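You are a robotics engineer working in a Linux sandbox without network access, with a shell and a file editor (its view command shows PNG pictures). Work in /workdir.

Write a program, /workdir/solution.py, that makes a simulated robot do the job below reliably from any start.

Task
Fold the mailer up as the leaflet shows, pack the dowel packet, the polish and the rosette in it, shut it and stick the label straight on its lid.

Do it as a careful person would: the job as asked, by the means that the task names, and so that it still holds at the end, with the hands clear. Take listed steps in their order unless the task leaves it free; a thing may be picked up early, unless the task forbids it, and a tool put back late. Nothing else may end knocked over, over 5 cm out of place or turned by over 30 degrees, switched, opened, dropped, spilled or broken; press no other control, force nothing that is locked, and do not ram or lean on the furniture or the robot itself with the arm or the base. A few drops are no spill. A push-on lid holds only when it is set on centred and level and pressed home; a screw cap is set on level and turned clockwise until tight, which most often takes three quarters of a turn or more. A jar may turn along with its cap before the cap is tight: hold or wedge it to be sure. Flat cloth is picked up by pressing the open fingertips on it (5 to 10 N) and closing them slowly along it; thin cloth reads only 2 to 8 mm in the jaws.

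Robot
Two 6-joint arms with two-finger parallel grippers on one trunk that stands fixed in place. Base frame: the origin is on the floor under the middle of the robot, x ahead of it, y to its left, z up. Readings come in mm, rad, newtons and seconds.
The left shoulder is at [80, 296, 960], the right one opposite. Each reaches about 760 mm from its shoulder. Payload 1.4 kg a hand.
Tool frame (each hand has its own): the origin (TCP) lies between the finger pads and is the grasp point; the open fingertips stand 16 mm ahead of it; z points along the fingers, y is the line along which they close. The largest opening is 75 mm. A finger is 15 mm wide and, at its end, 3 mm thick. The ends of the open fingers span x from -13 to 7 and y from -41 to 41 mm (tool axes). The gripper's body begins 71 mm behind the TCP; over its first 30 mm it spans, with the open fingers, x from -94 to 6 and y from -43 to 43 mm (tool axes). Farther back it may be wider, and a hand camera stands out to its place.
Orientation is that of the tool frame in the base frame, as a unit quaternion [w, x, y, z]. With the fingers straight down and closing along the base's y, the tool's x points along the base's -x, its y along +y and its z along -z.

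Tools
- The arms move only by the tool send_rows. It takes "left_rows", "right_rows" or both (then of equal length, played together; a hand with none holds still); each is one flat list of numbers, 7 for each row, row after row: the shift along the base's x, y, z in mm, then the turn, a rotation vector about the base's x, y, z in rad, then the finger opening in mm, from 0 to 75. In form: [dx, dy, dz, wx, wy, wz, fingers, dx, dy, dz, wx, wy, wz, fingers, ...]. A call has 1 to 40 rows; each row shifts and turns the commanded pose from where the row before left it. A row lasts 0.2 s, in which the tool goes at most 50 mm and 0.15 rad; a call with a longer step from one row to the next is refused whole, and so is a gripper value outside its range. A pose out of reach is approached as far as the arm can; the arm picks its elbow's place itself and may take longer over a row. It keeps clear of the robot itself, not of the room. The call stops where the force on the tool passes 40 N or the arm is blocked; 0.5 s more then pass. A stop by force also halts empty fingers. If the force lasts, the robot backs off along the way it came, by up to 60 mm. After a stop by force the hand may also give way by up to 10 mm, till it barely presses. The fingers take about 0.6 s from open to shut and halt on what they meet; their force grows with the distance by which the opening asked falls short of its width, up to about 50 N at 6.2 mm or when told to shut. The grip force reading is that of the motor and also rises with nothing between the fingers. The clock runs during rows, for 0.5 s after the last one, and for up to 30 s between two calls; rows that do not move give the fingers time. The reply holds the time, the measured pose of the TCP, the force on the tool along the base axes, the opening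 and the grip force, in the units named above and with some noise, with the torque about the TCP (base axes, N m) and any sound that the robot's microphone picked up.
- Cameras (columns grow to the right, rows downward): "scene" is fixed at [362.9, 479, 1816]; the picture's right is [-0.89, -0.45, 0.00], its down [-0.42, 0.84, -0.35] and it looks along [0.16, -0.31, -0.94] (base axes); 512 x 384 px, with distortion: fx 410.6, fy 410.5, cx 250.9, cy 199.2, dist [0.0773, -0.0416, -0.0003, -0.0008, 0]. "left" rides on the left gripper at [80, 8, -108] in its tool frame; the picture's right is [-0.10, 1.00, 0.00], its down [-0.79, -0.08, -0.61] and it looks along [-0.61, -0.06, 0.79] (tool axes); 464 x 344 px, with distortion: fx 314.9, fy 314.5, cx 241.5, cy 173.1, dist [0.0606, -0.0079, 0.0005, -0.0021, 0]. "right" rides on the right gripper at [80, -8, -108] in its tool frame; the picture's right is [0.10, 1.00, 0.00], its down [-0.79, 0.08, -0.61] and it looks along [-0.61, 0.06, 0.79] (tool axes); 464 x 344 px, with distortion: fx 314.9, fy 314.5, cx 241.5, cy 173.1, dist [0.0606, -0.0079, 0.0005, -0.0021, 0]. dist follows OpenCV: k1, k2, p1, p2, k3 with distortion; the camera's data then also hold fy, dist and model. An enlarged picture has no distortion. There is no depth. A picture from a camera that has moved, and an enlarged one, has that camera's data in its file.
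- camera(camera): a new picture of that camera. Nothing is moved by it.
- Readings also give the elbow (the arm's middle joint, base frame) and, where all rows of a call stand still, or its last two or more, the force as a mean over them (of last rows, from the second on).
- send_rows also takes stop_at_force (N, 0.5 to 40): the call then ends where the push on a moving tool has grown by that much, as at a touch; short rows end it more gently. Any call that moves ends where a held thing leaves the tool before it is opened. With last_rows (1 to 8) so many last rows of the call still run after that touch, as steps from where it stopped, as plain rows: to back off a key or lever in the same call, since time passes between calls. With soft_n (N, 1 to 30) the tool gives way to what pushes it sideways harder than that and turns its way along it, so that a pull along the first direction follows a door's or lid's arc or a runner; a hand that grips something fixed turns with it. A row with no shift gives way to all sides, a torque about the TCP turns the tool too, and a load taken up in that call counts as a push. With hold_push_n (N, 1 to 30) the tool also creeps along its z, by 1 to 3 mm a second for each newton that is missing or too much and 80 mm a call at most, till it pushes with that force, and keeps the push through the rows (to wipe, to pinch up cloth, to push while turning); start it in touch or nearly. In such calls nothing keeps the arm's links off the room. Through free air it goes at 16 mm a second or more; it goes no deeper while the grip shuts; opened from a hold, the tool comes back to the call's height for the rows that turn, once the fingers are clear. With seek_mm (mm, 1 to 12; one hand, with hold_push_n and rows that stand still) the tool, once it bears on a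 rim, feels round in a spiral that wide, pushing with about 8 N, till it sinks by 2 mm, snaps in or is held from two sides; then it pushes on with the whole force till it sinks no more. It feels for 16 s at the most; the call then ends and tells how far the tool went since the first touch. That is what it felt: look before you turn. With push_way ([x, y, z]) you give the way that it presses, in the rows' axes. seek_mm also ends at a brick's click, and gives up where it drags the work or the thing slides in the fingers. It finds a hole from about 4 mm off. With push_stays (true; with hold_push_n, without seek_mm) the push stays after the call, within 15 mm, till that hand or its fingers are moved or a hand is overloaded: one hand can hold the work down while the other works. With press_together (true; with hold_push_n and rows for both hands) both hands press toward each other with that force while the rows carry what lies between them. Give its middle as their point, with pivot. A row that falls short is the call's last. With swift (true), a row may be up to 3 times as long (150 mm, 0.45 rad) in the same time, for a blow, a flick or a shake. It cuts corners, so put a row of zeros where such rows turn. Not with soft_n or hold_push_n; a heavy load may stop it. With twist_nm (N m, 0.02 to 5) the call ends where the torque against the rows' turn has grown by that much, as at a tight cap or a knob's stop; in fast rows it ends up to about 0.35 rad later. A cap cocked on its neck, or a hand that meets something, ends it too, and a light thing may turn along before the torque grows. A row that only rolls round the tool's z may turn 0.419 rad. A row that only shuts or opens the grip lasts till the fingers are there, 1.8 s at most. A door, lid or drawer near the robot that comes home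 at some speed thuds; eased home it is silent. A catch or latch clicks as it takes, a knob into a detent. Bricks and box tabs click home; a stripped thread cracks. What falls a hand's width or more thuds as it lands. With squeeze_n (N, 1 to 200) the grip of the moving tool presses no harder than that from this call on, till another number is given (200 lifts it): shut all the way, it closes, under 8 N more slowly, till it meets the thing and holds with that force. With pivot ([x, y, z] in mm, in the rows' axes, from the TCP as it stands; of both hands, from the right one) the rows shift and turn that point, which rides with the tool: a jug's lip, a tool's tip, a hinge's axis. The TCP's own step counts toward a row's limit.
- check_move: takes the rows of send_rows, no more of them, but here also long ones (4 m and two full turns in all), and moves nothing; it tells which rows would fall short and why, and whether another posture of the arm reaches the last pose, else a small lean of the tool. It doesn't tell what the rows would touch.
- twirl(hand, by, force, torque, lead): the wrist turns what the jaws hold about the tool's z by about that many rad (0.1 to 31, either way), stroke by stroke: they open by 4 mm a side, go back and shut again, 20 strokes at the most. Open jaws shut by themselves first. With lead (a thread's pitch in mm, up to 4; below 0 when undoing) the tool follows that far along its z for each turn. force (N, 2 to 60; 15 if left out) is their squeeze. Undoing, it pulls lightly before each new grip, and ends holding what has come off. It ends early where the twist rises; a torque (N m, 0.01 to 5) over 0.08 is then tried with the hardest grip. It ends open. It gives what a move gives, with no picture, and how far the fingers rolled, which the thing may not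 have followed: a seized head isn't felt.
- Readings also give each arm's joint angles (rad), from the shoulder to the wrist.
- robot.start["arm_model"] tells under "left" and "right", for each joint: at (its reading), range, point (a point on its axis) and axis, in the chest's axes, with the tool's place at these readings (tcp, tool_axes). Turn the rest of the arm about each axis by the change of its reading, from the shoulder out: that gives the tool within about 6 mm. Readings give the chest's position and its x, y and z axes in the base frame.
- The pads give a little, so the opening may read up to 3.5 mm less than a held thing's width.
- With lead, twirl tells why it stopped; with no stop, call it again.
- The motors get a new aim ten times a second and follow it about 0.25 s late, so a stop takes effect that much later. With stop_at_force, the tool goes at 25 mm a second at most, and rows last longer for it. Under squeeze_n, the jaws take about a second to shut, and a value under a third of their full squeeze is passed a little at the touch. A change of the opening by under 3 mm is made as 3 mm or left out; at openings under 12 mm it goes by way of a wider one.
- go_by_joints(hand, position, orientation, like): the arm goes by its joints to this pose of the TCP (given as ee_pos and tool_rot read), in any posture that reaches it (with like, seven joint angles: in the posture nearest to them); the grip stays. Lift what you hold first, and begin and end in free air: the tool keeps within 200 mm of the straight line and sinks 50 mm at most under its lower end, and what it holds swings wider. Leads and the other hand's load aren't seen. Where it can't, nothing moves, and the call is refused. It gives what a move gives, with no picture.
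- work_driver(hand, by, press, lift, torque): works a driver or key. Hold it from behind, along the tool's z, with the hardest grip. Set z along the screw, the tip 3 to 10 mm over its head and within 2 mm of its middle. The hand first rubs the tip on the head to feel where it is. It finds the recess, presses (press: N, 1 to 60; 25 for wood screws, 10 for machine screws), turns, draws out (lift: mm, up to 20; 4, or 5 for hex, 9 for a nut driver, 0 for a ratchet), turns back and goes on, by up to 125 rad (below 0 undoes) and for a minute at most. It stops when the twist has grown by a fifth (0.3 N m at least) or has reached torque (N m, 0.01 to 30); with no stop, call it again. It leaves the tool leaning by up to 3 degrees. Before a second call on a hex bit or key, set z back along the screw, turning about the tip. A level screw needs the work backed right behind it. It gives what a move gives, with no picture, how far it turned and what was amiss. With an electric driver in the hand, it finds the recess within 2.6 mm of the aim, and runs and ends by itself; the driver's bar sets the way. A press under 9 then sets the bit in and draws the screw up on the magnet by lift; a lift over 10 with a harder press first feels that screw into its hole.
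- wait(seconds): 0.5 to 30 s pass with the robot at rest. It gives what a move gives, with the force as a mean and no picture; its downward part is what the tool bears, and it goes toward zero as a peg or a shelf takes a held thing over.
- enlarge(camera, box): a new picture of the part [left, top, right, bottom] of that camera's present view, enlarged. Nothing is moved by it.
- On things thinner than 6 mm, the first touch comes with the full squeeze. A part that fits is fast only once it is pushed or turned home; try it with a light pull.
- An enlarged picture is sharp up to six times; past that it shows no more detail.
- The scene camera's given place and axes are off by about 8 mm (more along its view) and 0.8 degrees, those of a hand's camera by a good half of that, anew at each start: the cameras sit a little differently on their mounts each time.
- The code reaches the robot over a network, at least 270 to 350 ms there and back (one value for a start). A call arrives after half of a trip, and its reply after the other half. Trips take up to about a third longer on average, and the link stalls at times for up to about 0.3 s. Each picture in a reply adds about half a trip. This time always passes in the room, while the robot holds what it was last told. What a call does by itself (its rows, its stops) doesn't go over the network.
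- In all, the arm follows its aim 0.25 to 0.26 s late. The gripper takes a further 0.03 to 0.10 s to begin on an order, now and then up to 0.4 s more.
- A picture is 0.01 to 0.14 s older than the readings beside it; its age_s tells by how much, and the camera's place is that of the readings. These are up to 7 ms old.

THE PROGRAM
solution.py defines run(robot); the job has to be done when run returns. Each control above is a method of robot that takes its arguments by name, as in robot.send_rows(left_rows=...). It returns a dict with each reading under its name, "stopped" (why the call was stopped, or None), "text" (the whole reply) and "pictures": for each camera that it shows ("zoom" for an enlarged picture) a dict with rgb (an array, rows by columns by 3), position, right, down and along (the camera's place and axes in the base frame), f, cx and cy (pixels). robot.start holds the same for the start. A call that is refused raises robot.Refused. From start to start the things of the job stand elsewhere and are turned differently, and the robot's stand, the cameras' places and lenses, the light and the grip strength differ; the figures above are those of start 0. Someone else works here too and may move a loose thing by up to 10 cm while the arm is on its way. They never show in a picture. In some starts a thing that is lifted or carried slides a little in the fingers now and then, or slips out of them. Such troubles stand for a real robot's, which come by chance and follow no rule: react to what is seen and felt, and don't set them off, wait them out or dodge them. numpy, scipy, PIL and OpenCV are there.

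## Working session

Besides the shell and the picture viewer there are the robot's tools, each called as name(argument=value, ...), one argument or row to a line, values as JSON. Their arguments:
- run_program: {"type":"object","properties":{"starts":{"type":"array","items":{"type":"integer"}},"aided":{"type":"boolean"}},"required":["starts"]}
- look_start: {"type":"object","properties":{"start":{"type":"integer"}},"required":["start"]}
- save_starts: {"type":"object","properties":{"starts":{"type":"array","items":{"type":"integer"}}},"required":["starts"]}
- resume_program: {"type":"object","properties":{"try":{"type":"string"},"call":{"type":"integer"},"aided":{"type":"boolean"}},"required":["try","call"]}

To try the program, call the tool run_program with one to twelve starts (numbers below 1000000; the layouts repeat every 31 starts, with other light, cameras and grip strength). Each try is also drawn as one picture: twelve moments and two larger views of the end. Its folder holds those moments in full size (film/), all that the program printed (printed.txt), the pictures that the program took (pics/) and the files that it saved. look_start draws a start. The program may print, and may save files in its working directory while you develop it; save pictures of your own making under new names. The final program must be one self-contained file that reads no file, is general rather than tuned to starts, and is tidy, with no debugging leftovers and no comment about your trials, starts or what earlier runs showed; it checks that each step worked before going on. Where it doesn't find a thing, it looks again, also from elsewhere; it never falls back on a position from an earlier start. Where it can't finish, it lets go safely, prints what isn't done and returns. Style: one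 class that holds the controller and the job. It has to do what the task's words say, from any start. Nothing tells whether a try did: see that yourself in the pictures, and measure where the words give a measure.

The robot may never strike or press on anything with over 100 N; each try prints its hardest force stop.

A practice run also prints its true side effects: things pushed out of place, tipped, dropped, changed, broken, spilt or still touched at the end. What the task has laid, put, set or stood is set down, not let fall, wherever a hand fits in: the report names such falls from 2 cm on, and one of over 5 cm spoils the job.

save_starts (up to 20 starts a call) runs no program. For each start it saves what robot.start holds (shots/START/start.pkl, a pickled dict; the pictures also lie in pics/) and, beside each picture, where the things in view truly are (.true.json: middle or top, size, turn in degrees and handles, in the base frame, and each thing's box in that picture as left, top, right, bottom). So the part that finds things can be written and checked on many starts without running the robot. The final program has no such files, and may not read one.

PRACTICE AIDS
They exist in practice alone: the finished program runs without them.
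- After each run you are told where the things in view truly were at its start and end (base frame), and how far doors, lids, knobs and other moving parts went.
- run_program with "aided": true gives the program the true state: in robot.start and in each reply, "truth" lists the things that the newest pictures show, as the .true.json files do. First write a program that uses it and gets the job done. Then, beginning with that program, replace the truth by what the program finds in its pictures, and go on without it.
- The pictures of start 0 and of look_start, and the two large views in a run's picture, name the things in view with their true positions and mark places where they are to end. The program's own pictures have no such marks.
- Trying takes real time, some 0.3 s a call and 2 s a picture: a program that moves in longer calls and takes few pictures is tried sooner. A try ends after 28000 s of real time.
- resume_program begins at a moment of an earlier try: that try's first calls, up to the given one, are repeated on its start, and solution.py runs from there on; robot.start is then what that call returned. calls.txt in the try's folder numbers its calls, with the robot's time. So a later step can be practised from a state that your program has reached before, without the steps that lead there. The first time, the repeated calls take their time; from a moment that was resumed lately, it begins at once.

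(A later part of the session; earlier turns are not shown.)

```bash
cd /workdir/dev; cat src/45_inspect.py; sed -n 175,280p src/50_plan.py
```

```text
    # ---------------------------------------------------------------- inspecting the folds

    def likeness(self, pics, fit):
        """How well a fit explains the pictures' edges and their card-coloured parts."""
        total, frames = (fit["hit"] - 0.5).sum(), panel_frames(fit["angles"])
        for pic, (eye, R) in zip(pics, fit["cameras"]):
            if "card" not in pic:
                uv = np.argwhere(pic["hidden"][::7, ::7] == 0)[:, ::-1] * 7.0
                _, red, yellow = self.tints(pic)
                card = np.clip(np.minimum(red / 0.08, yellow / 0.12), 0, 1)
                pic["card"] = rays(uv, pic) @ pic["R"], sample(card, uv) - 0.5
            total += 0.6 * pic["card"][1][cast(eye, pic["card"][0] @ R.T, frames)[0] >= 0].sum()
        return total

    @staticmethod
    def surprises(before, after, names):
        """The creases that have turned far although they are not among those worked on."""
        return [name for name in NAMES[1:] if name not in names and "top" not in name and abs(after[name] - before[name]) > 22]

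    def match(self, pics, starts, names):
        """The fit that explains the pictures best; where a panel fits badly, its crease is tried at other angles."""
        def attempt(start, reaches, shift):
            angles, caught = dict(start["angles"]), []
            for side in SIDES:
                angles.update(side_wall(side, angles[f"{side} outer wall"], bend_of(angles, side)))
                if locked(angles, side) or side in self.latched:
                    angles.update(side_wall(side, 89, 178), **dict.fromkeys(row_and_ears(side), 89))
                    caught += [*row_and_ears(side), f"{side} inner wall"]
            if len(caught) == 8:
                angles.update({"front wall": 89.5, "back wall": 89.5})
                caught += ["front wall", "back wall"]
                if angles["lid"] > 30 and min(self.best[wing] for wing in LID_FLAPS[1:]) > 78:
                    angles.update(dict.fromkeys(LID_FLAPS[1:], 89))
                    caught += LID_FLAPS[1:]
                if angles["lid"] > 70:
                    angles.update(lid=min(angles["lid"], 91), tuck=180 - min(angles["lid"], 91))
                    caught.append("tuck")
            hinges = {name: 5 if name in names else 2.5 for name in creases if name not in caught and (
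                name in names or max(abs(angles[n]) for n in (name, name.replace("inner wall", "wall top"))) > 3)}
            fit = self.fit_edges(pics, reaches, shift, hinges, {**start, "angles": angles})
            jumps = self.surprises(starts[-1]["angles"], fit["angles"], names)
            return {**fit, "score": self.likeness(pics, fit) - (3 if len(pics) == 1 else 15) * len(jumps)}

        creases = [name for name in NAMES[1:] if not name.endswith("top")]
        best = max((attempt(start, (16, 10, 6, 3, 2), (6, 2)) for start in starts), key=lambda fit: fit["score"])
        for name in [name for name in creases if name.split()[0] not in self.latched or "wing" in name] * 2:
            own, carried = best["hit"][best["panel"] == NAMES.index(name)], best["hit"][RIDES[name][best["panel"]]]
            if all(hits.sum() >= 0.6 * len(hits) - 1 for hits in (own, carried)) and (len(own) > 5 or name not in names):
                continue
            lever = ((RIM[RIDES[name][OWNER]] - PANELS[name]["hinge"]) @ PANELS[name]["out"]).max()
            angles = np.arange(-12 * name.endswith("ear"), 116, np.clip(1100 / lever, 7, 16))
            if name.endswith("inner wall"):
                angles = np.arange(0, 181, 15) - best["angles"][name.replace("inner wall", "wall top")]
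            fits = [attempt({**best, "angles": {**best["angles"], name: a}}, (9, 3), (1, 0.3)) for a in angles]
            fit = attempt(max(fits, key=lambda fit: fit["score"]), (9, 5, 3, 2), (3, 1))
            # From some sides a flat flap looks just like one that is slightly raised.
            untouched = name not in names and RIDES[name].sum() == 1 and 5 < fit["angles"][name] < 35
            if fit["score"] > best["score"] + 3 and not untouched:
                best = fit
        return attempt(best, (3, 2), (3, 1))

    def viewpoints(self, names):
        """Hands and postures from which these flaps show their angles well, the best first."""
        M, origin = box_frame(self.place)
        frames, groups = panel_frames(self.angles), {True: [], False: []}
        for name, (R, t) in frames.items():
            rim = PANELS[name]["rim"][::3] @ R.T + t
            groups[bool(set(PANELS[name]["chain"]) & set(names))].append(np.c_[rim, np.tile(R[:, 2], (len(rim), 1))])
        anchor = np.concatenate(groups[False])
        flaps, found = np.concatenate(groups[True] or [anchor]), []
        liking = (0, 1, 1, 0.3) if names else (0, 0.5, 0.9, 1)
        for hand in sorted(SIDES.keys() - self.carried):
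            q, eyes, Rs = self.views(hand, origin + M @ flaps[:, :3].mean(0), 40, (250, 430), 2000)
            eyes, Rs = (eyes - origin) @ M, M.T @ Rs
            sights = flaps[:, :3] - eyes[:, None]
            facing = np.abs(dot(unit(sights), flaps[:, 3:]))
            worth = self.in_view(hand, flaps[:, :3], eyes, Rs) * np.interp(facing, (0.2, 0.4, 0.75, 1), liking)
            worth *= np.interp(np.linalg.norm(sights, axis=-1), (250, 500), (1, 0.4))
            worth *= (0.3 + np.minimum(self.in_view(hand, anchor[:, :3], eyes, Rs).mean(1), 0.7))[:, None]
            for i in np.argsort(-worth.mean(1))[:25]:
                clear = cast(eyes[i], sights[i], frames)[1] > 0.96
                found.append(((worth[i] * clear).mean() - 0.03 * np.abs(q[i] - self.aim[hand]).max(), hand, q[i]))
        return [view[1:] for view in sorted(found, key=lambda view: -view[0])]

    def inspect(self, *outcomes):
        """Find the mailer's place and folds, from above and if need be with a hand's camera; outcomes are guesses."""
        names, tried = list({name for outcome in outcomes for name in outcome if not name.endswith("top")}), []
        starts = [dict(place=self.place, angles={**self.angles, **outcome}) for outcome in (*outcomes, {})]
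        self.park(*SIDES)
        pics = [self.zoom(box_frame(self.place)[1] + 30 * Z, 560)]
        fit = max((self.fit_edges(pics, (16, 10, 6, 3, 2), (8, 3), start=start) for start in starts),
                  key=lambda fit: fit["hit"].sum())
        if fit["hit"].mean() < 0.6:
            found = self.find_blank(self.zoom(box_frame(self.place)[1], 900), np.arange(-48, 49, 4) + self.place[2])
            if found is not None:
                starts += [{**start, "place": found} for start in starts]
                pics = [self.zoom(box_frame(found)[1] + 30 * Z, 560)]
        while True:
            fit = self.match(pics, starts, names)
            doubtful = [name for name in names if fit["spread"].get(name, 0) > 2 + 3 * ("inner" in name)
                        or (fit["angles"][name] < 25 and "inner" not in name or name in LID_FLAPS) and not tried
                        or fit["hit"][RIDES[name][fit["panel"]]].sum() < 0.5 * RIDES[name][fit["panel"]].sum()]
            doubtful += [] if tried else self.surprises(starts[-1]["angles"], fit["angles"], names)
            self.note("match", len(pics), fit["hit"].mean() * 100, fit["score"], doubtful)
            if fit["hit"].mean() > 0.5:
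                self.place, self.angles = fit["place"], above_table(fit["angles"])
                if not doubtful or len(tried) == 2:
                    return
            if len(tried) == 4 or not self.look_over(doubtful, tried):
                if fit["hit"].mean() > 0.5:
                    return
                raise Failure("the mailer cannot be made out")
            pics.append(self.look(tried[-1][0]))
            starts = [fit] + [{**start, "place": self.place} for start in starts[:len(outcomes) + 1]]

    def look_over(self, names, tried):
        """Take a hand's camera to a view of these flaps that is not among those tried."""
        for hand, q in self.viewpoints(names):
            if not any(hand == other and np.abs(q - done).max() < 0.4 for other, done in tried):
                try:
                    self.park(OTHER[hand])
                    self.travel(hand, q, 75)
                except Failure:
                    continue
                tried.append((hand, q))
                return True
        return False

    def check_unmoved(self):
        """Fail if the scene camera shows the mailer elsewhere than it is thought to be."""
        fit = self.fit_edges([self.zoom(box_frame(self.place)[1] + 30 * Z, 560)], (9, 6, 3, 2), (4, 1.5))
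        self.note("unmoved?", fit["hit"].sum(), len(fit["hit"]), fit["place"] - self.place)
        if len(fit["hit"]) > 30 and (fit["hit"].mean() < 0.35 or np.linalg.norm((fit["place"] - self.place) * [1, 1, 2]) > 8):
            raise Failure("the mailer has been moved")

    def refine(self, hand):
        """Till a hand is parked, correct its calibration by how its own camera sees the mailer."""
        pic = self.look(hand)
        fit = self.fit_edges([pic], (14, 9, 6, 4, 3, 2))
        (eye, R), (M, origin), tip = fit["cameras"][0], box_frame(self.place), self.pose(hand)[0]
        error = origin + M @ (eye + R @ ((tip - pic["at"]) @ pic["R"])) - tip
        self.note("refine", hand, error @ M, fit["hit"].sum(), len(fit["hit"]))
        if fit["hit"].sum() < max(20, 0.4 * len(fit["hit"])) or np.linalg.norm(error) > 9:
            return self.check_unmoved()
        self.fix[hand][6:9] += error
        self.corrected[hand] += error

    def wedged(self, hand, shift, folds):
        """How far the mailer has yielded, and the tuck's angle, as the hand that straddles lid and tuck sees them."""
        pic, tip, M = self.look(hand), self.pose(hand)[0], box_frame(self.place)[0]
        starts = [dict(place=self.place + M @ shift * [1, 1, 0], angles={**self.angles, "lid": folds["lid"] + lid, "tuck": tuck})
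                  for lid, tuck in [*product((-12, -6, 0, 6), (80, 92, 102, 112)), *product((-24, -12, 0), (64,))]]
        fit = max((self.fit_edges([pic], (16, 10, 6, 3, 2), (4, 1), {"lid": 6, "tuck": 8}, start) for start in starts),
                  key=lambda fit: (fit["hit"] - 0.5).sum())
        eye, R = fit["cameras"][0]
        seen = self.tip(hand) - eye - R @ ((tip - pic["at"]) @ pic["R"])
        self.note("wedged", seen, fit["angles"]["lid"], fit["angles"]["tuck"], fit["hit"].sum(), len(fit["hit"]), "prop", self.tip(OTHER[hand]))
        if fit["hit"].mean() < 0.5:
            return shift, folds["tuck"]
        return shift + limited(seen - shift, 8), fit["angles"]["tuck"]
        cells = np.stack(np.meshgrid(*axes, indexing="ij"), -1)
        shape, cells = cells.shape[:3], cells.reshape(-1, 3)
        start = np.abs(cells - self.place).sum(1).argmin()
        Ms, origins = Rotation.from_euler("z", cells[:, 2:], degrees=True).as_matrix(), cells * [1, 1, 0] + TABLE * Z

        card = card_points(self.angles)
        balance = Ms[:, 0] @ card.mean(0) + origins[:, 0] - self.edge
        clearance = np.minimum(balance - 20, 30)
        rim = np.concatenate([PANELS[name]["rim"] @ R.T + t for name, (R, t) in panel_frames(self.angles).items()])
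        for point in rim[np.unique(np.round(rim / 20), axis=0, return_index=True)[1]]:
            clearance = np.minimum(clearance, self.clearance(Ms @ point + origins, STAND[1 + (point[2] < 25)]) - 3)
        valid = np.flatnonzero(clearance >= min(10, clearance[start] - 2))

        def within_reach(hand, grip, some):
            tips, Rs = origins[some] + Ms[some] @ grip["tip"], Ms[some] @ grip["R"]
            q, slack = self.solve(hand, tips, Rs)
            slack = np.minimum(slack, self.solve(hand, tips - 45 * Rs[..., 2], Rs)[1])
            k = (slack > 0.13) & (tips[:, 0] > self.edge + 45) if grip["force"][2] else slack > 0.08
            balls, some = self.balls(hand, q[k], grip["opening"]), some[k]
            wrist = (balls[:, len(HAND):][:, :3] - origins[some, None]) @ Ms[some]
            return some[(self.gaps(balls, touch=TOUCH).min(1) > 5) & (tree.query(wrist, distance_upper_bound=52)[0] > 52).all(1)]

        tree, edges, grips = cKDTree(card_points(pushed_back(self.angles))), [], self.handles()
        modes = [(hand, grips[i]) for i in self.rng.permutation(len(grips)) for hand in sorted(SIDES.keys() - self.carried)]
        modes = sorted(modes, key=lambda mode: -len(within_reach(*mode, np.array([start]))))[:28]
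        if not modes:
            raise Failure("the mailer offers no hold by which to slide it")
        size, number = len(cells), np.arange(len(cells)).reshape(shape)
        for m, (hand, grip) in enumerate(modes, 1):
            here, push = within_reach(hand, grip, valid), Ms[start] @ grip["force"]
            usable, taking = np.isin(number.ravel(), here), 300 - 200 * push[2] + grip["tip"][2] / 2 + 60 * grip["R"][2, 2]
            edges += [(here, here + m * size, np.full(len(here), taking)), (here + m * size, here, np.ones(len(here)))]
            for step in product((-1, 0, 1), repeat=3):
                if not any(step) or push[:2].any() and (step[2] or unit(vec(*step)) @ -push < 0.92):
                    continue
                there = np.roll(number, step, (0, 1, 2)).ravel()[here]
                ok = usable[there] & (np.abs(cells[there] - cells[here])[:, :2].max(1) < 16)
                weight = np.linalg.norm(np.multiply(step, (15, 15, 20))) * (1 + (30 - clearance[there[ok]]) / 10)
                edges.append((here[ok] + m * size, there[ok] + m * size, weight))
        a, b, weight = (np.concatenate(part) for part in zip(*edges))
        cost, previous = dijkstra(csr_matrix((weight, (a, b)), ((len(modes) + 1) * size,) * 2), indices=start,
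                                  return_predecessors=True)
        k = np.flatnonzero(np.isfinite(cost[:size]) & (clearance > 14) & (balance > 50))

        def first_leg(i):
            nodes = [k[i]]
            if k[i] == start:
                return None
            while nodes[0] != start:
                nodes.insert(0, previous[nodes[0]])
            nodes = np.array(nodes[1:])
            end = np.flatnonzero(nodes < size)[0]
            path = cells[nodes[:end] % size]
            path[:, 2] = np.unwrap(path[:, 2], period=360)
            return *modes[nodes[0] // size - 1], path

        return cells[k], cost[k] + 15 * (30 - clearance[k]), first_leg

    def merit(self, works, place, least):
        """How well a place suits the first piece of work and those that follow, as long as that can come to enough."""
        total, weights = 0, [work["weight"] * (1 if n else 3) for n, work in enumerate(works)]
        for n, work in enumerate(works):
            plan = total + 14 * sum(weights[n:]) > least and self.choose(work, place)
            worth = 10 + min(plan["score"], 8) / 2 + min(plan["score"], 0) if plan else -np.inf
            if n and worth < 1:
                break
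            total += weights[n] * worth
        return total

    def best_place(self, works, places, costs):
        """The place that suits the first piece of work and as many of the next as can be, or None."""
        def reach(hand, options, allowed=True):
            few = np.flatnonzero(np.broadcast_to(allowed, len(options["tip"])))
            few = few[((np.arange(41 * (len(few) > 0)) + self.rng.random()) / 41 * len(few)).astype(int)]
            total, footing = 0, self.footing({key: options[key][few] for key in {"tip", "foot"} & set(options)}, Ms[going], origins[going])
            for n, firm in zip(few, footing.T > 8):
                tips = origins[going, None] + options["tip"][n, 1::3] @ Ms[going].swapaxes(1, 2)
                Rs = Ms[going, None] @ options["R"][n, 1::3]
                free = firm & (self.clearance(tips - 100 * Rs[..., 2]) > 50).all(1)
                total += np.clip(free * self.solve(hand, tips, Rs)[1].min(1) - 0.05, 0, 0.2)
            return total

        pool = self.rng.permutation(len(places))[:2500]
        Ms = Rotation.from_euler("z", places[pool, 2:], degrees=True).as_matrix()
        origins, ease, going = places[pool] * [1, 1, 0] + TABLE * Z, -costs[pool] / 1500, np.ones(len(pool), bool)
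        for work in works:
            best = np.zeros(len(pool))
            for hand, allowed in work["hands"].items():
                held = 2 * reach(OTHER[hand], work["holds"]) if work["holds"] else 2
                best[going] = np.maximum(best[going], np.minimum(reach(hand, work, allowed), held))
            going &= best > 0
            ease += work["weight"] * going * (2 + np.minimum(best, 2) / 2)
        tried, best, enough = [], (-np.inf, None), 9 * (2 * works[0]["weight"] + sum(work["weight"] for work in works))
        for i in pool[np.argsort(-ease)]:
            if len(tried) >= (40 if best[0] > enough else 120):
                break
            if tried and distance(np.array(tried), places[i]).min() < 30:
                continue
            tried.append(places[i])
            total = self.merit(works, places[i], best[0] + costs[i] / 150) - costs[i] / 150
            for miss in ((7, 7, 4), (-7, 7, -4), (7, -7, -4), (-7, -7, 4)):
                total -= 5 * (total > best[0] and not self.choose(works[0], places[i] + miss))
            if total > best[0]:
                best = total, places[i]
        self.note("best", best[0], len(works), len(tried))
        return best[1]
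```

```bash
cd /workdir/dev; wc -l src/*.py; cat src/10_head.py
```

```text
   476 src/10_head.py
   391 src/20_arm.py
   254 src/30_vision.py
   154 src/40_find.py
   161 src/45_inspect.py
   280 src/50_plan.py
   353 src/60_fold.py
   358 src/70_do.py
   306 src/80_job.py
  2733 total
"""Fold a mailer from its flat blank, pack three things in it, shut it and label it.

Units are mm, N and degrees; joint angles are in rad. Poses are those of the true fingertips. The box's own frame
has its origin under the middle of the base, x to the right of the box, y toward the lid and z up.
"""
import re
from collections import Counter
from functools import partial
from itertools import product, repeat

import cv2
import numpy as np
from scipy.ndimage import distance_transform_edt, map_coordinates, uniform_filter1d
from scipy.optimize import least_squares
from scipy.sparse import csr_matrix
from scipy.sparse.csgraph import dijkstra
from scipy.spatial import cKDTree
from scipy.spatial.distance import cdist
from scipy.spatial.transform import Rotation

TABLE = 740.0
CARD = 3.0
X, Y, Z = np.eye(3)
MIDDLE = np.array([450.0, 150.0, TABLE])

# How far ahead the robot's stand reaches: for its hands, for raised card, and for flat card, which fits under its plate.
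STAND = (182.0, 150.0, 110.0)
# Balls that cover that plate, as the cameras see it.
PLATE = np.array([(x, y, 845, 32) for x in (138, 100, 55, 10) for y in range(-400, 401, 25)], float)
SIDES = {"left": -1, "right": 1}
OTHER = {"left": "right", "right": "left"}
JOINTS = [0, 1, 3, 4, 5, 6]
TIP = np.array([-1.0, 0.0, 16.0])
DOWN = np.diag([-1.0, 1.0, -1.0])
FRICTION = np.radians([0.36, 1.45, 0.95, 0.85, 0.9, 0.78])
# Spread of the commanded pose (shift, turn) and of the joints' friction: at first, and what each move adds.
DOUBT = np.r_[[3.0] * 3, [0.008] * 3, 0.25 * FRICTION]
DRIFT = np.r_[[0.25] * 3, [0.0004] * 3, 0.015 * FRICTION]
DEADBAND = np.radians([0.05, 0.05, 0.07, 0.1, 0.1, 0.3])
PLAY = np.radians([0.2, 0.08, 0.05, 0.06, 0.1, 0.09])
STIFFNESS = np.array([80e3, 80e3, 80e3, 11e3, 11e3, 11e3])
# An arm counts as blocked if its command lies much farther off than this.
MOST_LAG = 134.0
# Spread of an arm's errors: joint zeros, foot shift and tilt, camera shift and turn, sag, link lengths.
ARM_ERRORS = np.r_[0.015, 0.03, 0.03, 0.04, 0.04, 0.05, [10.0] * 3, 0.006, 0.012, 0.005, [4.5] * 3, [0.007] * 3,
                   0.002, 0.002, 0.01, [3.0] * 4]
ARM_USUAL = np.r_[np.zeros(10), -0.022, np.zeros(10), -5, 0, -2, -3]

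# Balls that cover a hand, from the fingertips back: x, y, z from the tips, the finger they ride on, radius.
HAND = np.array([(x, s * y, z, s, r) for x, y, z, r in
                 [(0, 1, -5, 6), (-1, 2, -17, 7), (-13, 2, -20, 7), (-4, 5, -38, 10), (-24, 5, -40, 10),
                  (-7, 9, -60, 13), (-30, 9, -60, 13), (-50, 9, -66, 13),
                  (-10, 12, -80, 15), (-44, 12, -80, 15), (-78, 12, -82, 15)] for s in (-1, 1)]
                + [(x, y, -101, 0, 17) for x in (-9, -44, -78) for y in (-40, -14, 14, 40)]
                + [(-44, 0, -140, 0, 36), (-44, 0, -182, 0, 38), (8, 0, -135, 0, 14), (35, 0, -133, 0, 13),
                   (58, 0, -130, 0, 13), (84, 0, -127, 0, 26)], float)
# Points along the four edges of a finger, from the tip of its pad.
FINGER = np.array([(x, y, -back) for back in np.arange(0, 56, 1.5)
                   for x in (7, -7 - 0.75 * back) for y in (0, np.interp(back, (0, 2, 28, 58), (1.5, 3, 7, 19)))])
# Balls along the links: link, part of its length, offset toward the wrist's motor, radius.
ARM = [(2, 1.0, 64, 44), (2, 0.5, 14, 44), (1, 1.0, 0, 46), (1, 0.8, 0, 42), (1, 0.6, 0, 46), (1, 0.4, 0, 52),
       (1, 0.2, 0, 54), (1, 0.0, 0, 56), (0, 0.6, 0, 60), (0, 0.25, 0, 60)]
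RADII = np.r_[HAND[:, 4], [ball[3] for ball in ARM]]
UPPER_ARM = len(RADII) - 2
# How much nearer each ball may come to the card and the table while the fingers work on them.
TOUCH = np.r_[[60] * 6, [16] * 16, np.zeros(len(RADII) - 22)]

# The blank's right half: parent, a point on the hinge, the way out from the hinge, outline.
HALF_BLANK = {
    "base": (None, (0, -51.6), (0, 1), [(0, -51.6), (93.2, -51.6), (93.2, 51.6), (0, 51.6)]),
    "front wall": ("base", (0, -51.6), (0, -1),
                   [(0, -93), (5.2, -94.4), (9.1, -98.2), (10.5, -103.8), (89.7, -103.8), (89.7, -51.6), (0, -51.6)]),
    "back wall": ("base", (0, 51.6), (0, 1), [(0, 51.6), (89.7, 51.6), (89.7, 104.6), (0, 104.6)]),
    "lid": ("back wall", (0, 104.6), (0, 1), [(0, 104.6), (81.5, 104.6), (81.5, 204), (0, 204)]),
    "tuck": ("lid", (0, 204), (0, 1),
             [(0, 204), (77, 204), (77, 229.5), (75.6, 237), (70.7, 245.3), (63, 250.2), (55, 251.7), (0, 251.7)]),
    "front ear": ("front wall", (89.7, -72), (1, 0),
                  [(89.7, -101.8), (111, -100.4), (135.5, -85.8), (135.5, -58.3), (131.5, -54), (89.7, -54)]),
    "back ear": ("back wall", (89.7, 72), (1, 0),
                 [(89.7, 54.7), (131.5, 54.7), (135.7, 58.5), (135.7, 86), (111, 100.6), (89.7, 102.3)]),
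    "wing": ("lid", (81.5, 137), (1, 0), [(81.5, 107), (88.5, 108.3), (96.5, 112), (104.5, 118.5), (112, 127.5),
                                          (125.4, 149.5), (125.4, 182.5), (81.5, 197.5)]),
    "outer wall": ("base", (93.2, 0), (1, 0),
                   [(93.2, -51.6), (100, -52.6), (146.2, -52.6), (146.2, 52.4), (100, 52.4), (93.2, 51.6)]),
    "wall top": ("outer wall", (146.2, 0), (1, 0), [(146.2, -48.8), (153.15, -48.4), (153.15, 48.4), (146.2, 48.8)]),
    "inner wall": ("wall top", (153.15, 0), (1, 0), [(153.15, -48.4), (202, -45.7), (202, -9), (204.4, -8),
                                                     (204.4, 8), (202, 9), (202, 45.7), (153.15, 48.4)]),
}
# For some panels: the last one in their row, the row's length, and how far out it is pushed before and once it is upright.
ROWS = {"front wall": ("front wall", 52.2, 39, 39), "back wall": ("tuck", 200.1, 154, 80), "base": ("tuck", 303.3, 276, 276),
        "left outer wall": ("left inner wall", 108.8, 96, 84), "right outer wall": ("right inner wall", 108.8, 96, 84)}
LID_FLAPS = ("tuck", "left wing", "right wing")
SLOT = (83.6, 88.0, 10.7)
# A crease gives way at this moment for each mm of its length, and keeps a share of the angle beyond its give.
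CREASE, KEEPS, GIVE = 0.75, 0.64, 14.0
CLAMP = 26.0
BALANCE = np.array([0.0, 52.0, 0.0])

# The things to pack: length, width (0 if round), height.
THINGS = {"dowel packet": (56, 36, 20), "polish": (45, 0, 18), "rosette": (42, 0, 18)}
SPOTS = {"dowel packet": (0, -15), "polish": (39, 22), "rosette": (-39, 22)}
LABEL = (60.0, 80.0)
# Where the label's middle goes, and how far it stands out from the fingertips that hold it.
LABEL_SPOT = np.array([25.0, 2.0, 56.0])
OVERHANG = 66.0
FEEDER = (120.0, 118.0, 75.0)
# How an edge shows: against what is not card, against other card, or by the dashes of its cut flutes.
BARE, SHADE, FLUTES = range(3)
CELL = 4.0
GRID = np.stack(np.meshgrid(np.arange(120, 1000, CELL), np.arange(-680, 760, CELL), [TABLE], indexing="ij"), -1)[:, :, 0]


def vec(*a):
    return np.array(a, float)


def unit(v):
    return v / np.linalg.norm(v, axis=-1, keepdims=True)


def exp(v):
    return cv2.Rodrigues(np.asarray(v, float))[0]


def log(R):
    w = 0.5 * vec(R[2, 1] - R[1, 2], R[0, 2] - R[2, 0], R[1, 0] - R[0, 1])
    s, c = np.linalg.norm(w), 0.5 * (np.trace(R) - 1)
    if s < 1e-4:
        return w if c > 0 else cv2.Rodrigues(R)[0].ravel()
    return w * np.arctan2(s, c) / s


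def turn(axis, degrees):
    return exp(np.asarray(axis) * np.radians(degrees))


def cos(degrees):
    return np.cos(np.radians(degrees))


def sin(degrees):
    return np.sin(np.radians(degrees))


def heading(v):
    return np.degrees(np.arctan2(v[1], v[0]))


def wrap(degrees, period=360):
    return (degrees + period / 2) % period - period / 2


def cross(a, b):
    return np.stack([a[..., 1] * b[..., 2] - a[..., 2] * b[..., 1], a[..., 2] * b[..., 0] - a[..., 0] * b[..., 2],
                     a[..., 0] * b[..., 1] - a[..., 1] * b[..., 0]], -1)


def dot(a, b):
    return (a * b).sum(-1)


def tool_axes(along, across):
    """Axes of a hand whose fingers point one way and close as nearly as they can along another."""
    z = unit(np.asarray(along, float))
    y = unit(across - z * (z @ across))
    return np.array([cross(y, z), y, z]).T


def pusher(push, tilt, lean, flip):
    """Axes of a hand that closes along a level way; its tips tilt ahead along that way and lean to its left."""
    tilted = turn(cross(Z, push), -tilt)
    return tool_axes(tilted @ turn(push, lean) @ -Z, flip * tilted @ push)


def grip_pose(foot, heading, lean):
    """Where the fingertips are, and the hand's axes, when it grips a thing that stands at a place."""
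    R = turn(Z, heading) @ pusher(X, 0, lean, -1)
    return foot + 13 * Z + 6 * R[:, 2], R


def leaning(rng, most, count):
    """Random axes of a hand that points down or leans by up to so much."""
    angles = rng.uniform((0, 0, -180), (360, most, 180), (count, 3))
    return Rotation.from_euler("ZYZ", angles, degrees=True).as_matrix() @ DOWN


def levers(tcp, R, points, axes):
    """How far the hand's weight hangs out from the shoulder, the elbow and the wrist."""
    return cross(tcp + R @ vec(-40, 0, -120) - points[1:4], axes[1:4])[:, 2]


def line(a, b, step):
    """Postures along the straight way from one to another."""
    n = int(np.abs((b - a) * [1.3, 1.3, 1.1, 0.8, 0.8, 0.6]).max() / step) + 1
    return a + (b - a) * (np.arange(n)[:, None] + 1) / n


def camera_axes(pic):
    u, _, vt = np.linalg.svd(np.array([pic["right"], pic["down"], pic["along"]], float).T)
    return u @ vt


def pixel(d, pic):
    """Pixels of points given in the camera's own axes."""
    z = np.maximum(d[..., 2], 1.0)
    x, y = d[..., 0] / z, d[..., 1] / z
    k = pic.get("dist", np.zeros(5))
    r2 = np.minimum(x * x + y * y, 2.0)
    m = 1 + k[0] * r2 + k[1] * r2 * r2
    return np.stack([pic["f"] * (x * m + 2 * k[2] * x * y + k[3] * (r2 + 2 * x * x)) + pic["cx"],
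                     pic.get("fy", pic["f"]) * (y * m + k[2] * (r2 + 2 * y * y) + 2 * k[3] * x * y) + pic["cy"]], -1)


def project(points, pic):
    return pixel((points - pic["at"]) @ pic["R"], pic)


def rays(uv, pic):
    """Unit rays through pixels, in the base frame."""
    d = np.zeros(np.shape(uv)[:-1] + (3,)) + Z
    for _ in range(4):
        d[..., :2] += (uv - pixel(d, pic)) / pic["f"]
    return unit(d) @ pic["R"].T


def sample(image, uv, outside=0.0):
    return map_coordinates(image, np.moveaxis(uv[..., ::-1], -1, 0), order=1, cval=outside)


def on_plane(uv, pic, z):
    """Where the rays through pixels meet a level plane."""
    d = rays(np.asarray(uv, float), pic)
    return pic["at"] + d * ((z - pic["at"][2]) / np.minimum(d[..., 2], -1e-3))[..., None]


def blobs(mask):
    """Outlines of the separate parts of a mask."""
    found = cv2.findContours(mask.astype(np.uint8), cv2.RETR_EXTERNAL, cv2.CHAIN_APPROX_NONE)[0]
    return [contour[:, 0] for contour in found if len(contour) > 12]


def filled(shape, polygon):
    return cv2.fillPoly(np.zeros(shape, np.uint8), [np.round(polygon).astype(np.int32)], 1) > 0


def hull(points):
    return cv2.convexHull(np.asarray(points, np.float32))[:, 0]


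def block(middle, size, yaw=0.0):
    """Points through a box, or a disc if it has no width, that stands at a place on the table."""
    length, width, height = size
    if width:
        plan = np.array(list(product(*(np.linspace(-a / 2, a / 2, int(a / 10) + 2) for a in (length, width)))))
    else:
        plan = np.array([(r * cos(a), r * sin(a)) for r in (length / 5, length / 2) for a in range(0, 360, 20)])
    points = [np.c_[plan, np.full(len(plan), z)] for z in np.linspace(0, height, int(height / 12) + 2)]
    return np.concatenate(points) @ turn(Z, yaw).T + vec(middle[0], middle[1], TABLE)


def disc(radius):
    return cv2.getStructuringElement(cv2.MORPH_ELLIPSE, (2 * radius + 1,) * 2)


def blank_panels():
    """Each panel's hinge, its map (4 pixels a mm), and points over its face and along its rim."""
    panels = {}
    for part, (parent, hinge, way, outline) in HALF_BLANK.items():
        outline = np.array(outline, float)
        if way[0] == 0:
            layouts = [(part, parent, 1, np.r_[outline, outline[::-1] * [-1, 1]])]
        else:
            layouts = [(f"{side} {part}", parent if parent in panels else f"{side} {parent}", s, outline[::s] * [s, 1])
                       for side, s in SIDES.items()]
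        for name, mother, s, polygon in layouts:
            polygon = polygon[(polygon[:, 0] != 0) | (part == "front wall") & (polygon[:, 1] < -60)]
            loops = [polygon] + [vec((a, -SLOT[2]), (a, SLOT[2]), (b, SLOT[2]), (b, -SLOT[2]))
                                 for a, b in (SLOT[:2], (-SLOT[1], -SLOT[0])) if part == "base"]
            rim, normals = [], []
            for loop in loops:
                for a, b in zip(loop, np.roll(loop, -1, 0)):
                    length = np.linalg.norm(b - a)
                    count = int((length - 1) / 4)
                    for u in (np.arange(count) + 0.5) / max(count, 1):
                        rim.append([*(a + (b - a) * (1.5 + u * (length - 3)) / length), CARD / 2])
                        normals.append([(b - a)[1] / length, (a - b)[0] / length, 0])
            corner = polygon.min(0) - 1
            image = np.zeros((4 * (np.ptp(polygon, axis=0) + 2)).astype(int)[::-1], np.uint8)
            cv2.fillPoly(image, [np.round(4 * (loop - corner)).astype(np.int32) for loop in loops], 1)
            face = np.argwhere(image[14::28, 14::28])[:, ::-1] * 7 + 3.5 + corner
            out = vec(s * way[0], way[1], 0)
            panels[name] = dict(parent=mother, hinge=vec(s * hinge[0], hinge[1], CARD / 2), out=out, axis=cross(out, Z),
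                                corner=corner, map=image, rim=np.array(rim), normals=np.array(normals),
                                points=np.r_[rim, np.c_[face, np.full(len(face), CARD / 2)]],
                                chain=[name] + (panels[mother]["chain"] if mother else []))
            reach = (polygon - panels[name]["hinge"][:2]) @ out[:2]
            panels[name]["moment"] = CREASE * np.ptp(polygon[reach < 1] @ cross(out, Z)[:2])
    return panels


def over(name, points):
    """Which points, given in the flat blank's frame, lie over or under a panel."""
    panel = PANELS[name]
    size = np.array(panel["map"].shape[::-1])
    u, v = np.clip(4 * (points[:, :2] - panel["corner"]) + 0.5, 0, size - 1).astype(int).T
    return panel["map"][v, u] > 0


PANELS = blank_panels()
NAMES = list(PANELS)
# All points along the panels' rims: their panels, their ways out, and which lie on a cut, not on a crease.
RIM, OUTWARD = (np.concatenate([PANELS[name][key] for name in NAMES]) for key in ("rim", "normals"))
OWNER = np.repeat(np.arange(len(NAMES)), [len(PANELS[name]["rim"]) for name in NAMES])
CUT = ~np.any([over(name, RIM + 0.7 * OUTWARD) for name in NAMES], 0)
# The panel of each of the card's points.
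SOURCE = np.repeat(np.arange(len(NAMES)), [len(PANELS[name]["points"]) for name in NAMES])
# For each crease, the panels that it carries.
RIDES = {name: np.array([name in PANELS[other]["chain"] for other in NAMES]) for name in NAMES}


def panel_frames(angles):
    """For each panel, the turn and shift that take it from the flat blank to its folded place."""
    frames = {}
    for name, panel in PANELS.items():
        R, t = frames.get(panel["parent"], (np.eye(3), 0 * Z))
        folded = R @ turn(panel["axis"], angles.get(name, 0))
        frames[name] = folded, t + (R - folded) @ panel["hinge"]
    return frames


def card_points(angles):
    return np.concatenate([PANELS[name]["points"] @ R.T + t for name, (R, t) in panel_frames(angles).items()])


def placed(angles, name, point):
    """Where a point of a panel, given in the flat blank's frame, has got to."""
    R, t = panel_frames(angles)[name]
    return R @ point + t


def touching(angles, name, point, R, lead):
    """Where a pad's tip is when its finger touches a panel's face near a point on it, and the way that it pushes.

    The finger is the one on the side of the tool's y given by lead; with lead 0 the fingers are shut."""
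    (axes, shift), face = panel_frames(angles)[name], -1 if point[2] else 1
    finger = np.concatenate([FINGER * [1, side, 1] for side in ([lead] if lead else [1, -1])]) @ R.T @ axes
    depth = (face * finger[over(name, finger + point), 2]).max(initial=0)
    return axes @ (point - face * depth * Z) + shift, face * axes[:, 2]


def sole(R, opening=0.0):
    """How far the fingers' lowest corner lies below the middle of their tips, for one or many sets of axes."""
    return -(np.concatenate([FINGER * [1, s, 1] + s * opening / 2 * Y for s in (1, -1)]) @ R[..., 2, :].T).min(0)


def finger_gap(card, tips, Rs, openings):
    """How near the fingers come to a tree of the card's points, up to 7 mm, in one or many poses."""
    local = np.concatenate([FINGER * [1, s, 1] + np.multiply.outer(openings, [s * Y / 2]) for s in (1, -1)], -2)
    return card.query(tips[..., None, :] + local @ Rs.swapaxes(-1, -2), distance_upper_bound=7)[0].min(-1, initial=7)


def gaps_between(balls, path):
    """How near each ball of an arm, in one or many postures, comes to those of another arm along its path."""
    distances = [(cdist(other, balls.reshape(-1, 3)) - RADII[:, None]).min(0) for other in path]
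    return np.min(distances, 0).reshape(balls.shape[:-1]) - RADII


def limited(v, most):
    return v * min(1, most / (np.linalg.norm(v) + 1e-9))


def span(rest):
    """How far a crease that rests at an angle bends on before it gives way."""
    return max(rest, 0) * (1 / KEEPS - 1) + GIVE


def spring(name, rest, angle):
    """The moment with which a crease resists at an angle."""
    return PANELS[name]["moment"] * np.clip((angle - rest) / span(rest), 0.02, 1)


def sprung(angle):
    """The angle to which a crease springs back from this one."""
    return KEEPS * (angle - GIVE)


def bowed(angles, names, point, push):
    """The angles of the creases between a push on a point and the crease that it works on."""
    panels = {name: PANELS[name] for name in names}
    return {name: angles[name] + span(angles[name]) * min(push * (point - p["hinge"]) @ p["out"] / p["moment"], 1)
            for name, p in panels.items()}


def needed_press(holds, openings, tips, forces):
    """How hard each of some points must be held down, for the mailer neither to slide nor to tip under these pushes.

    The nearer a point is to a corner of its panel, the more easily the mailer turns round it."""
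    radius = 0.8 * ((93.2, 51.6) - np.abs(holds[:, :2])).max(1) + openings / 4 + 3
    twist = np.abs(cross(tips - holds[:, None], forces)[..., 2]) / np.maximum(radius, 1)[:, None]
    press = (forces[:, 2] + (np.linalg.norm(forces[:, :2], axis=1) + twist) / 0.55).max(1)
    for way, edge in ((X, 93.2), (-X, 93.2), (Y, 51.6), (-Y, 51.6)):
        tipping = (forces[:, 2] * (edge - tips @ way) + forces @ way * tips[:, 2]).max()
        lever = edge - holds @ way
        hinged = tipping + forces[:, 2].max() * 60 * (lever < -53) - 65
        press = np.maximum(press, np.where(lever > 0, (tipping - 50) / np.maximum(lever, 1), hinged))
    return press


def side_wall(side, outer, bend):
    """A side wall's three angles, from the first and the sum of the other two."""
    top = np.interp(bend, (0, 75, 180), (0, 72, 86))
    return {f"{side} outer wall": outer, f"{side} wall top": top, f"{side} inner wall": bend - top}


def bend_of(angles, side):
    return angles[f"{side} wall top"] + angles[f"{side} inner wall"]


def row_and_ears(side):
    return [f"{side} {part}" for part in ("outer wall", "back ear", "front ear")]


def locked(angles, side):
    return angles[f"{side} outer wall"] > 80 and bend_of(angles, side) > 160


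def above_table(angles):
    """A back wall that seems to slope down is level; its lid ends just as high."""
    dip = min(angles["back wall"], 0)
    return {**angles, "back wall": angles["back wall"] - dip, "lid": angles["lid"] + 1.35 * dip}


def pushed_back(angles):
    """The folds with an open lid as far back as a hand that reaches under it may push it."""
    return {**angles, "lid": 23} if 23 < angles["lid"] < 50 else angles


def stop(tip, R, opening=0.0, folds=None, force=0 * Z):
    """A pose on a hand's way in the box's frame, with the folds that have changed by then and the push it takes."""
    return dict(tip=tip, R=R, opening=opening, folds=folds or {}, force=force)


def shifted(way, shift):
    return [{**s, "tip": s["tip"] + shift} for s in way]


def fold(name, lay_out, action, *outcomes):
    """A step of the folding: its name, what lays out its work, its action, and the angles that should or may come of it."""
    return name, lay_out, action, outcomes


def cast(origin, directions, frames):
    """The panel that each ray meets first (-1 for none), and how far off."""
    first, distance = np.full(len(directions), -1), np.full(len(directions), 1e5)
    for name, (R, t) in frames.items():
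        o, d = (origin - t) @ R, directions @ R
        far = ((CARD if o[2] > CARD / 2 else 0) - o[2]) / np.where(d[:, 2] == 0, 1e-9, d[:, 2])
        hit = over(name, o + far[:, None] * d) & (far > 0) & (far < distance)
        first[hit], distance[hit] = NAMES.index(name), far[hit]
    return first, distance


def distance(places, place):
    """How far places lie from one; a degree counts as 3 mm."""
    offsets = places - place
    return np.hypot(np.linalg.norm(offsets[..., :2], axis=-1), 3 * wrap(offsets[..., 2]))


def box_frame(place):
    return turn(Z, place[2]), vec(place[0], place[1], TABLE)


class Failure(Exception):
    """A step that could not be done."""
```

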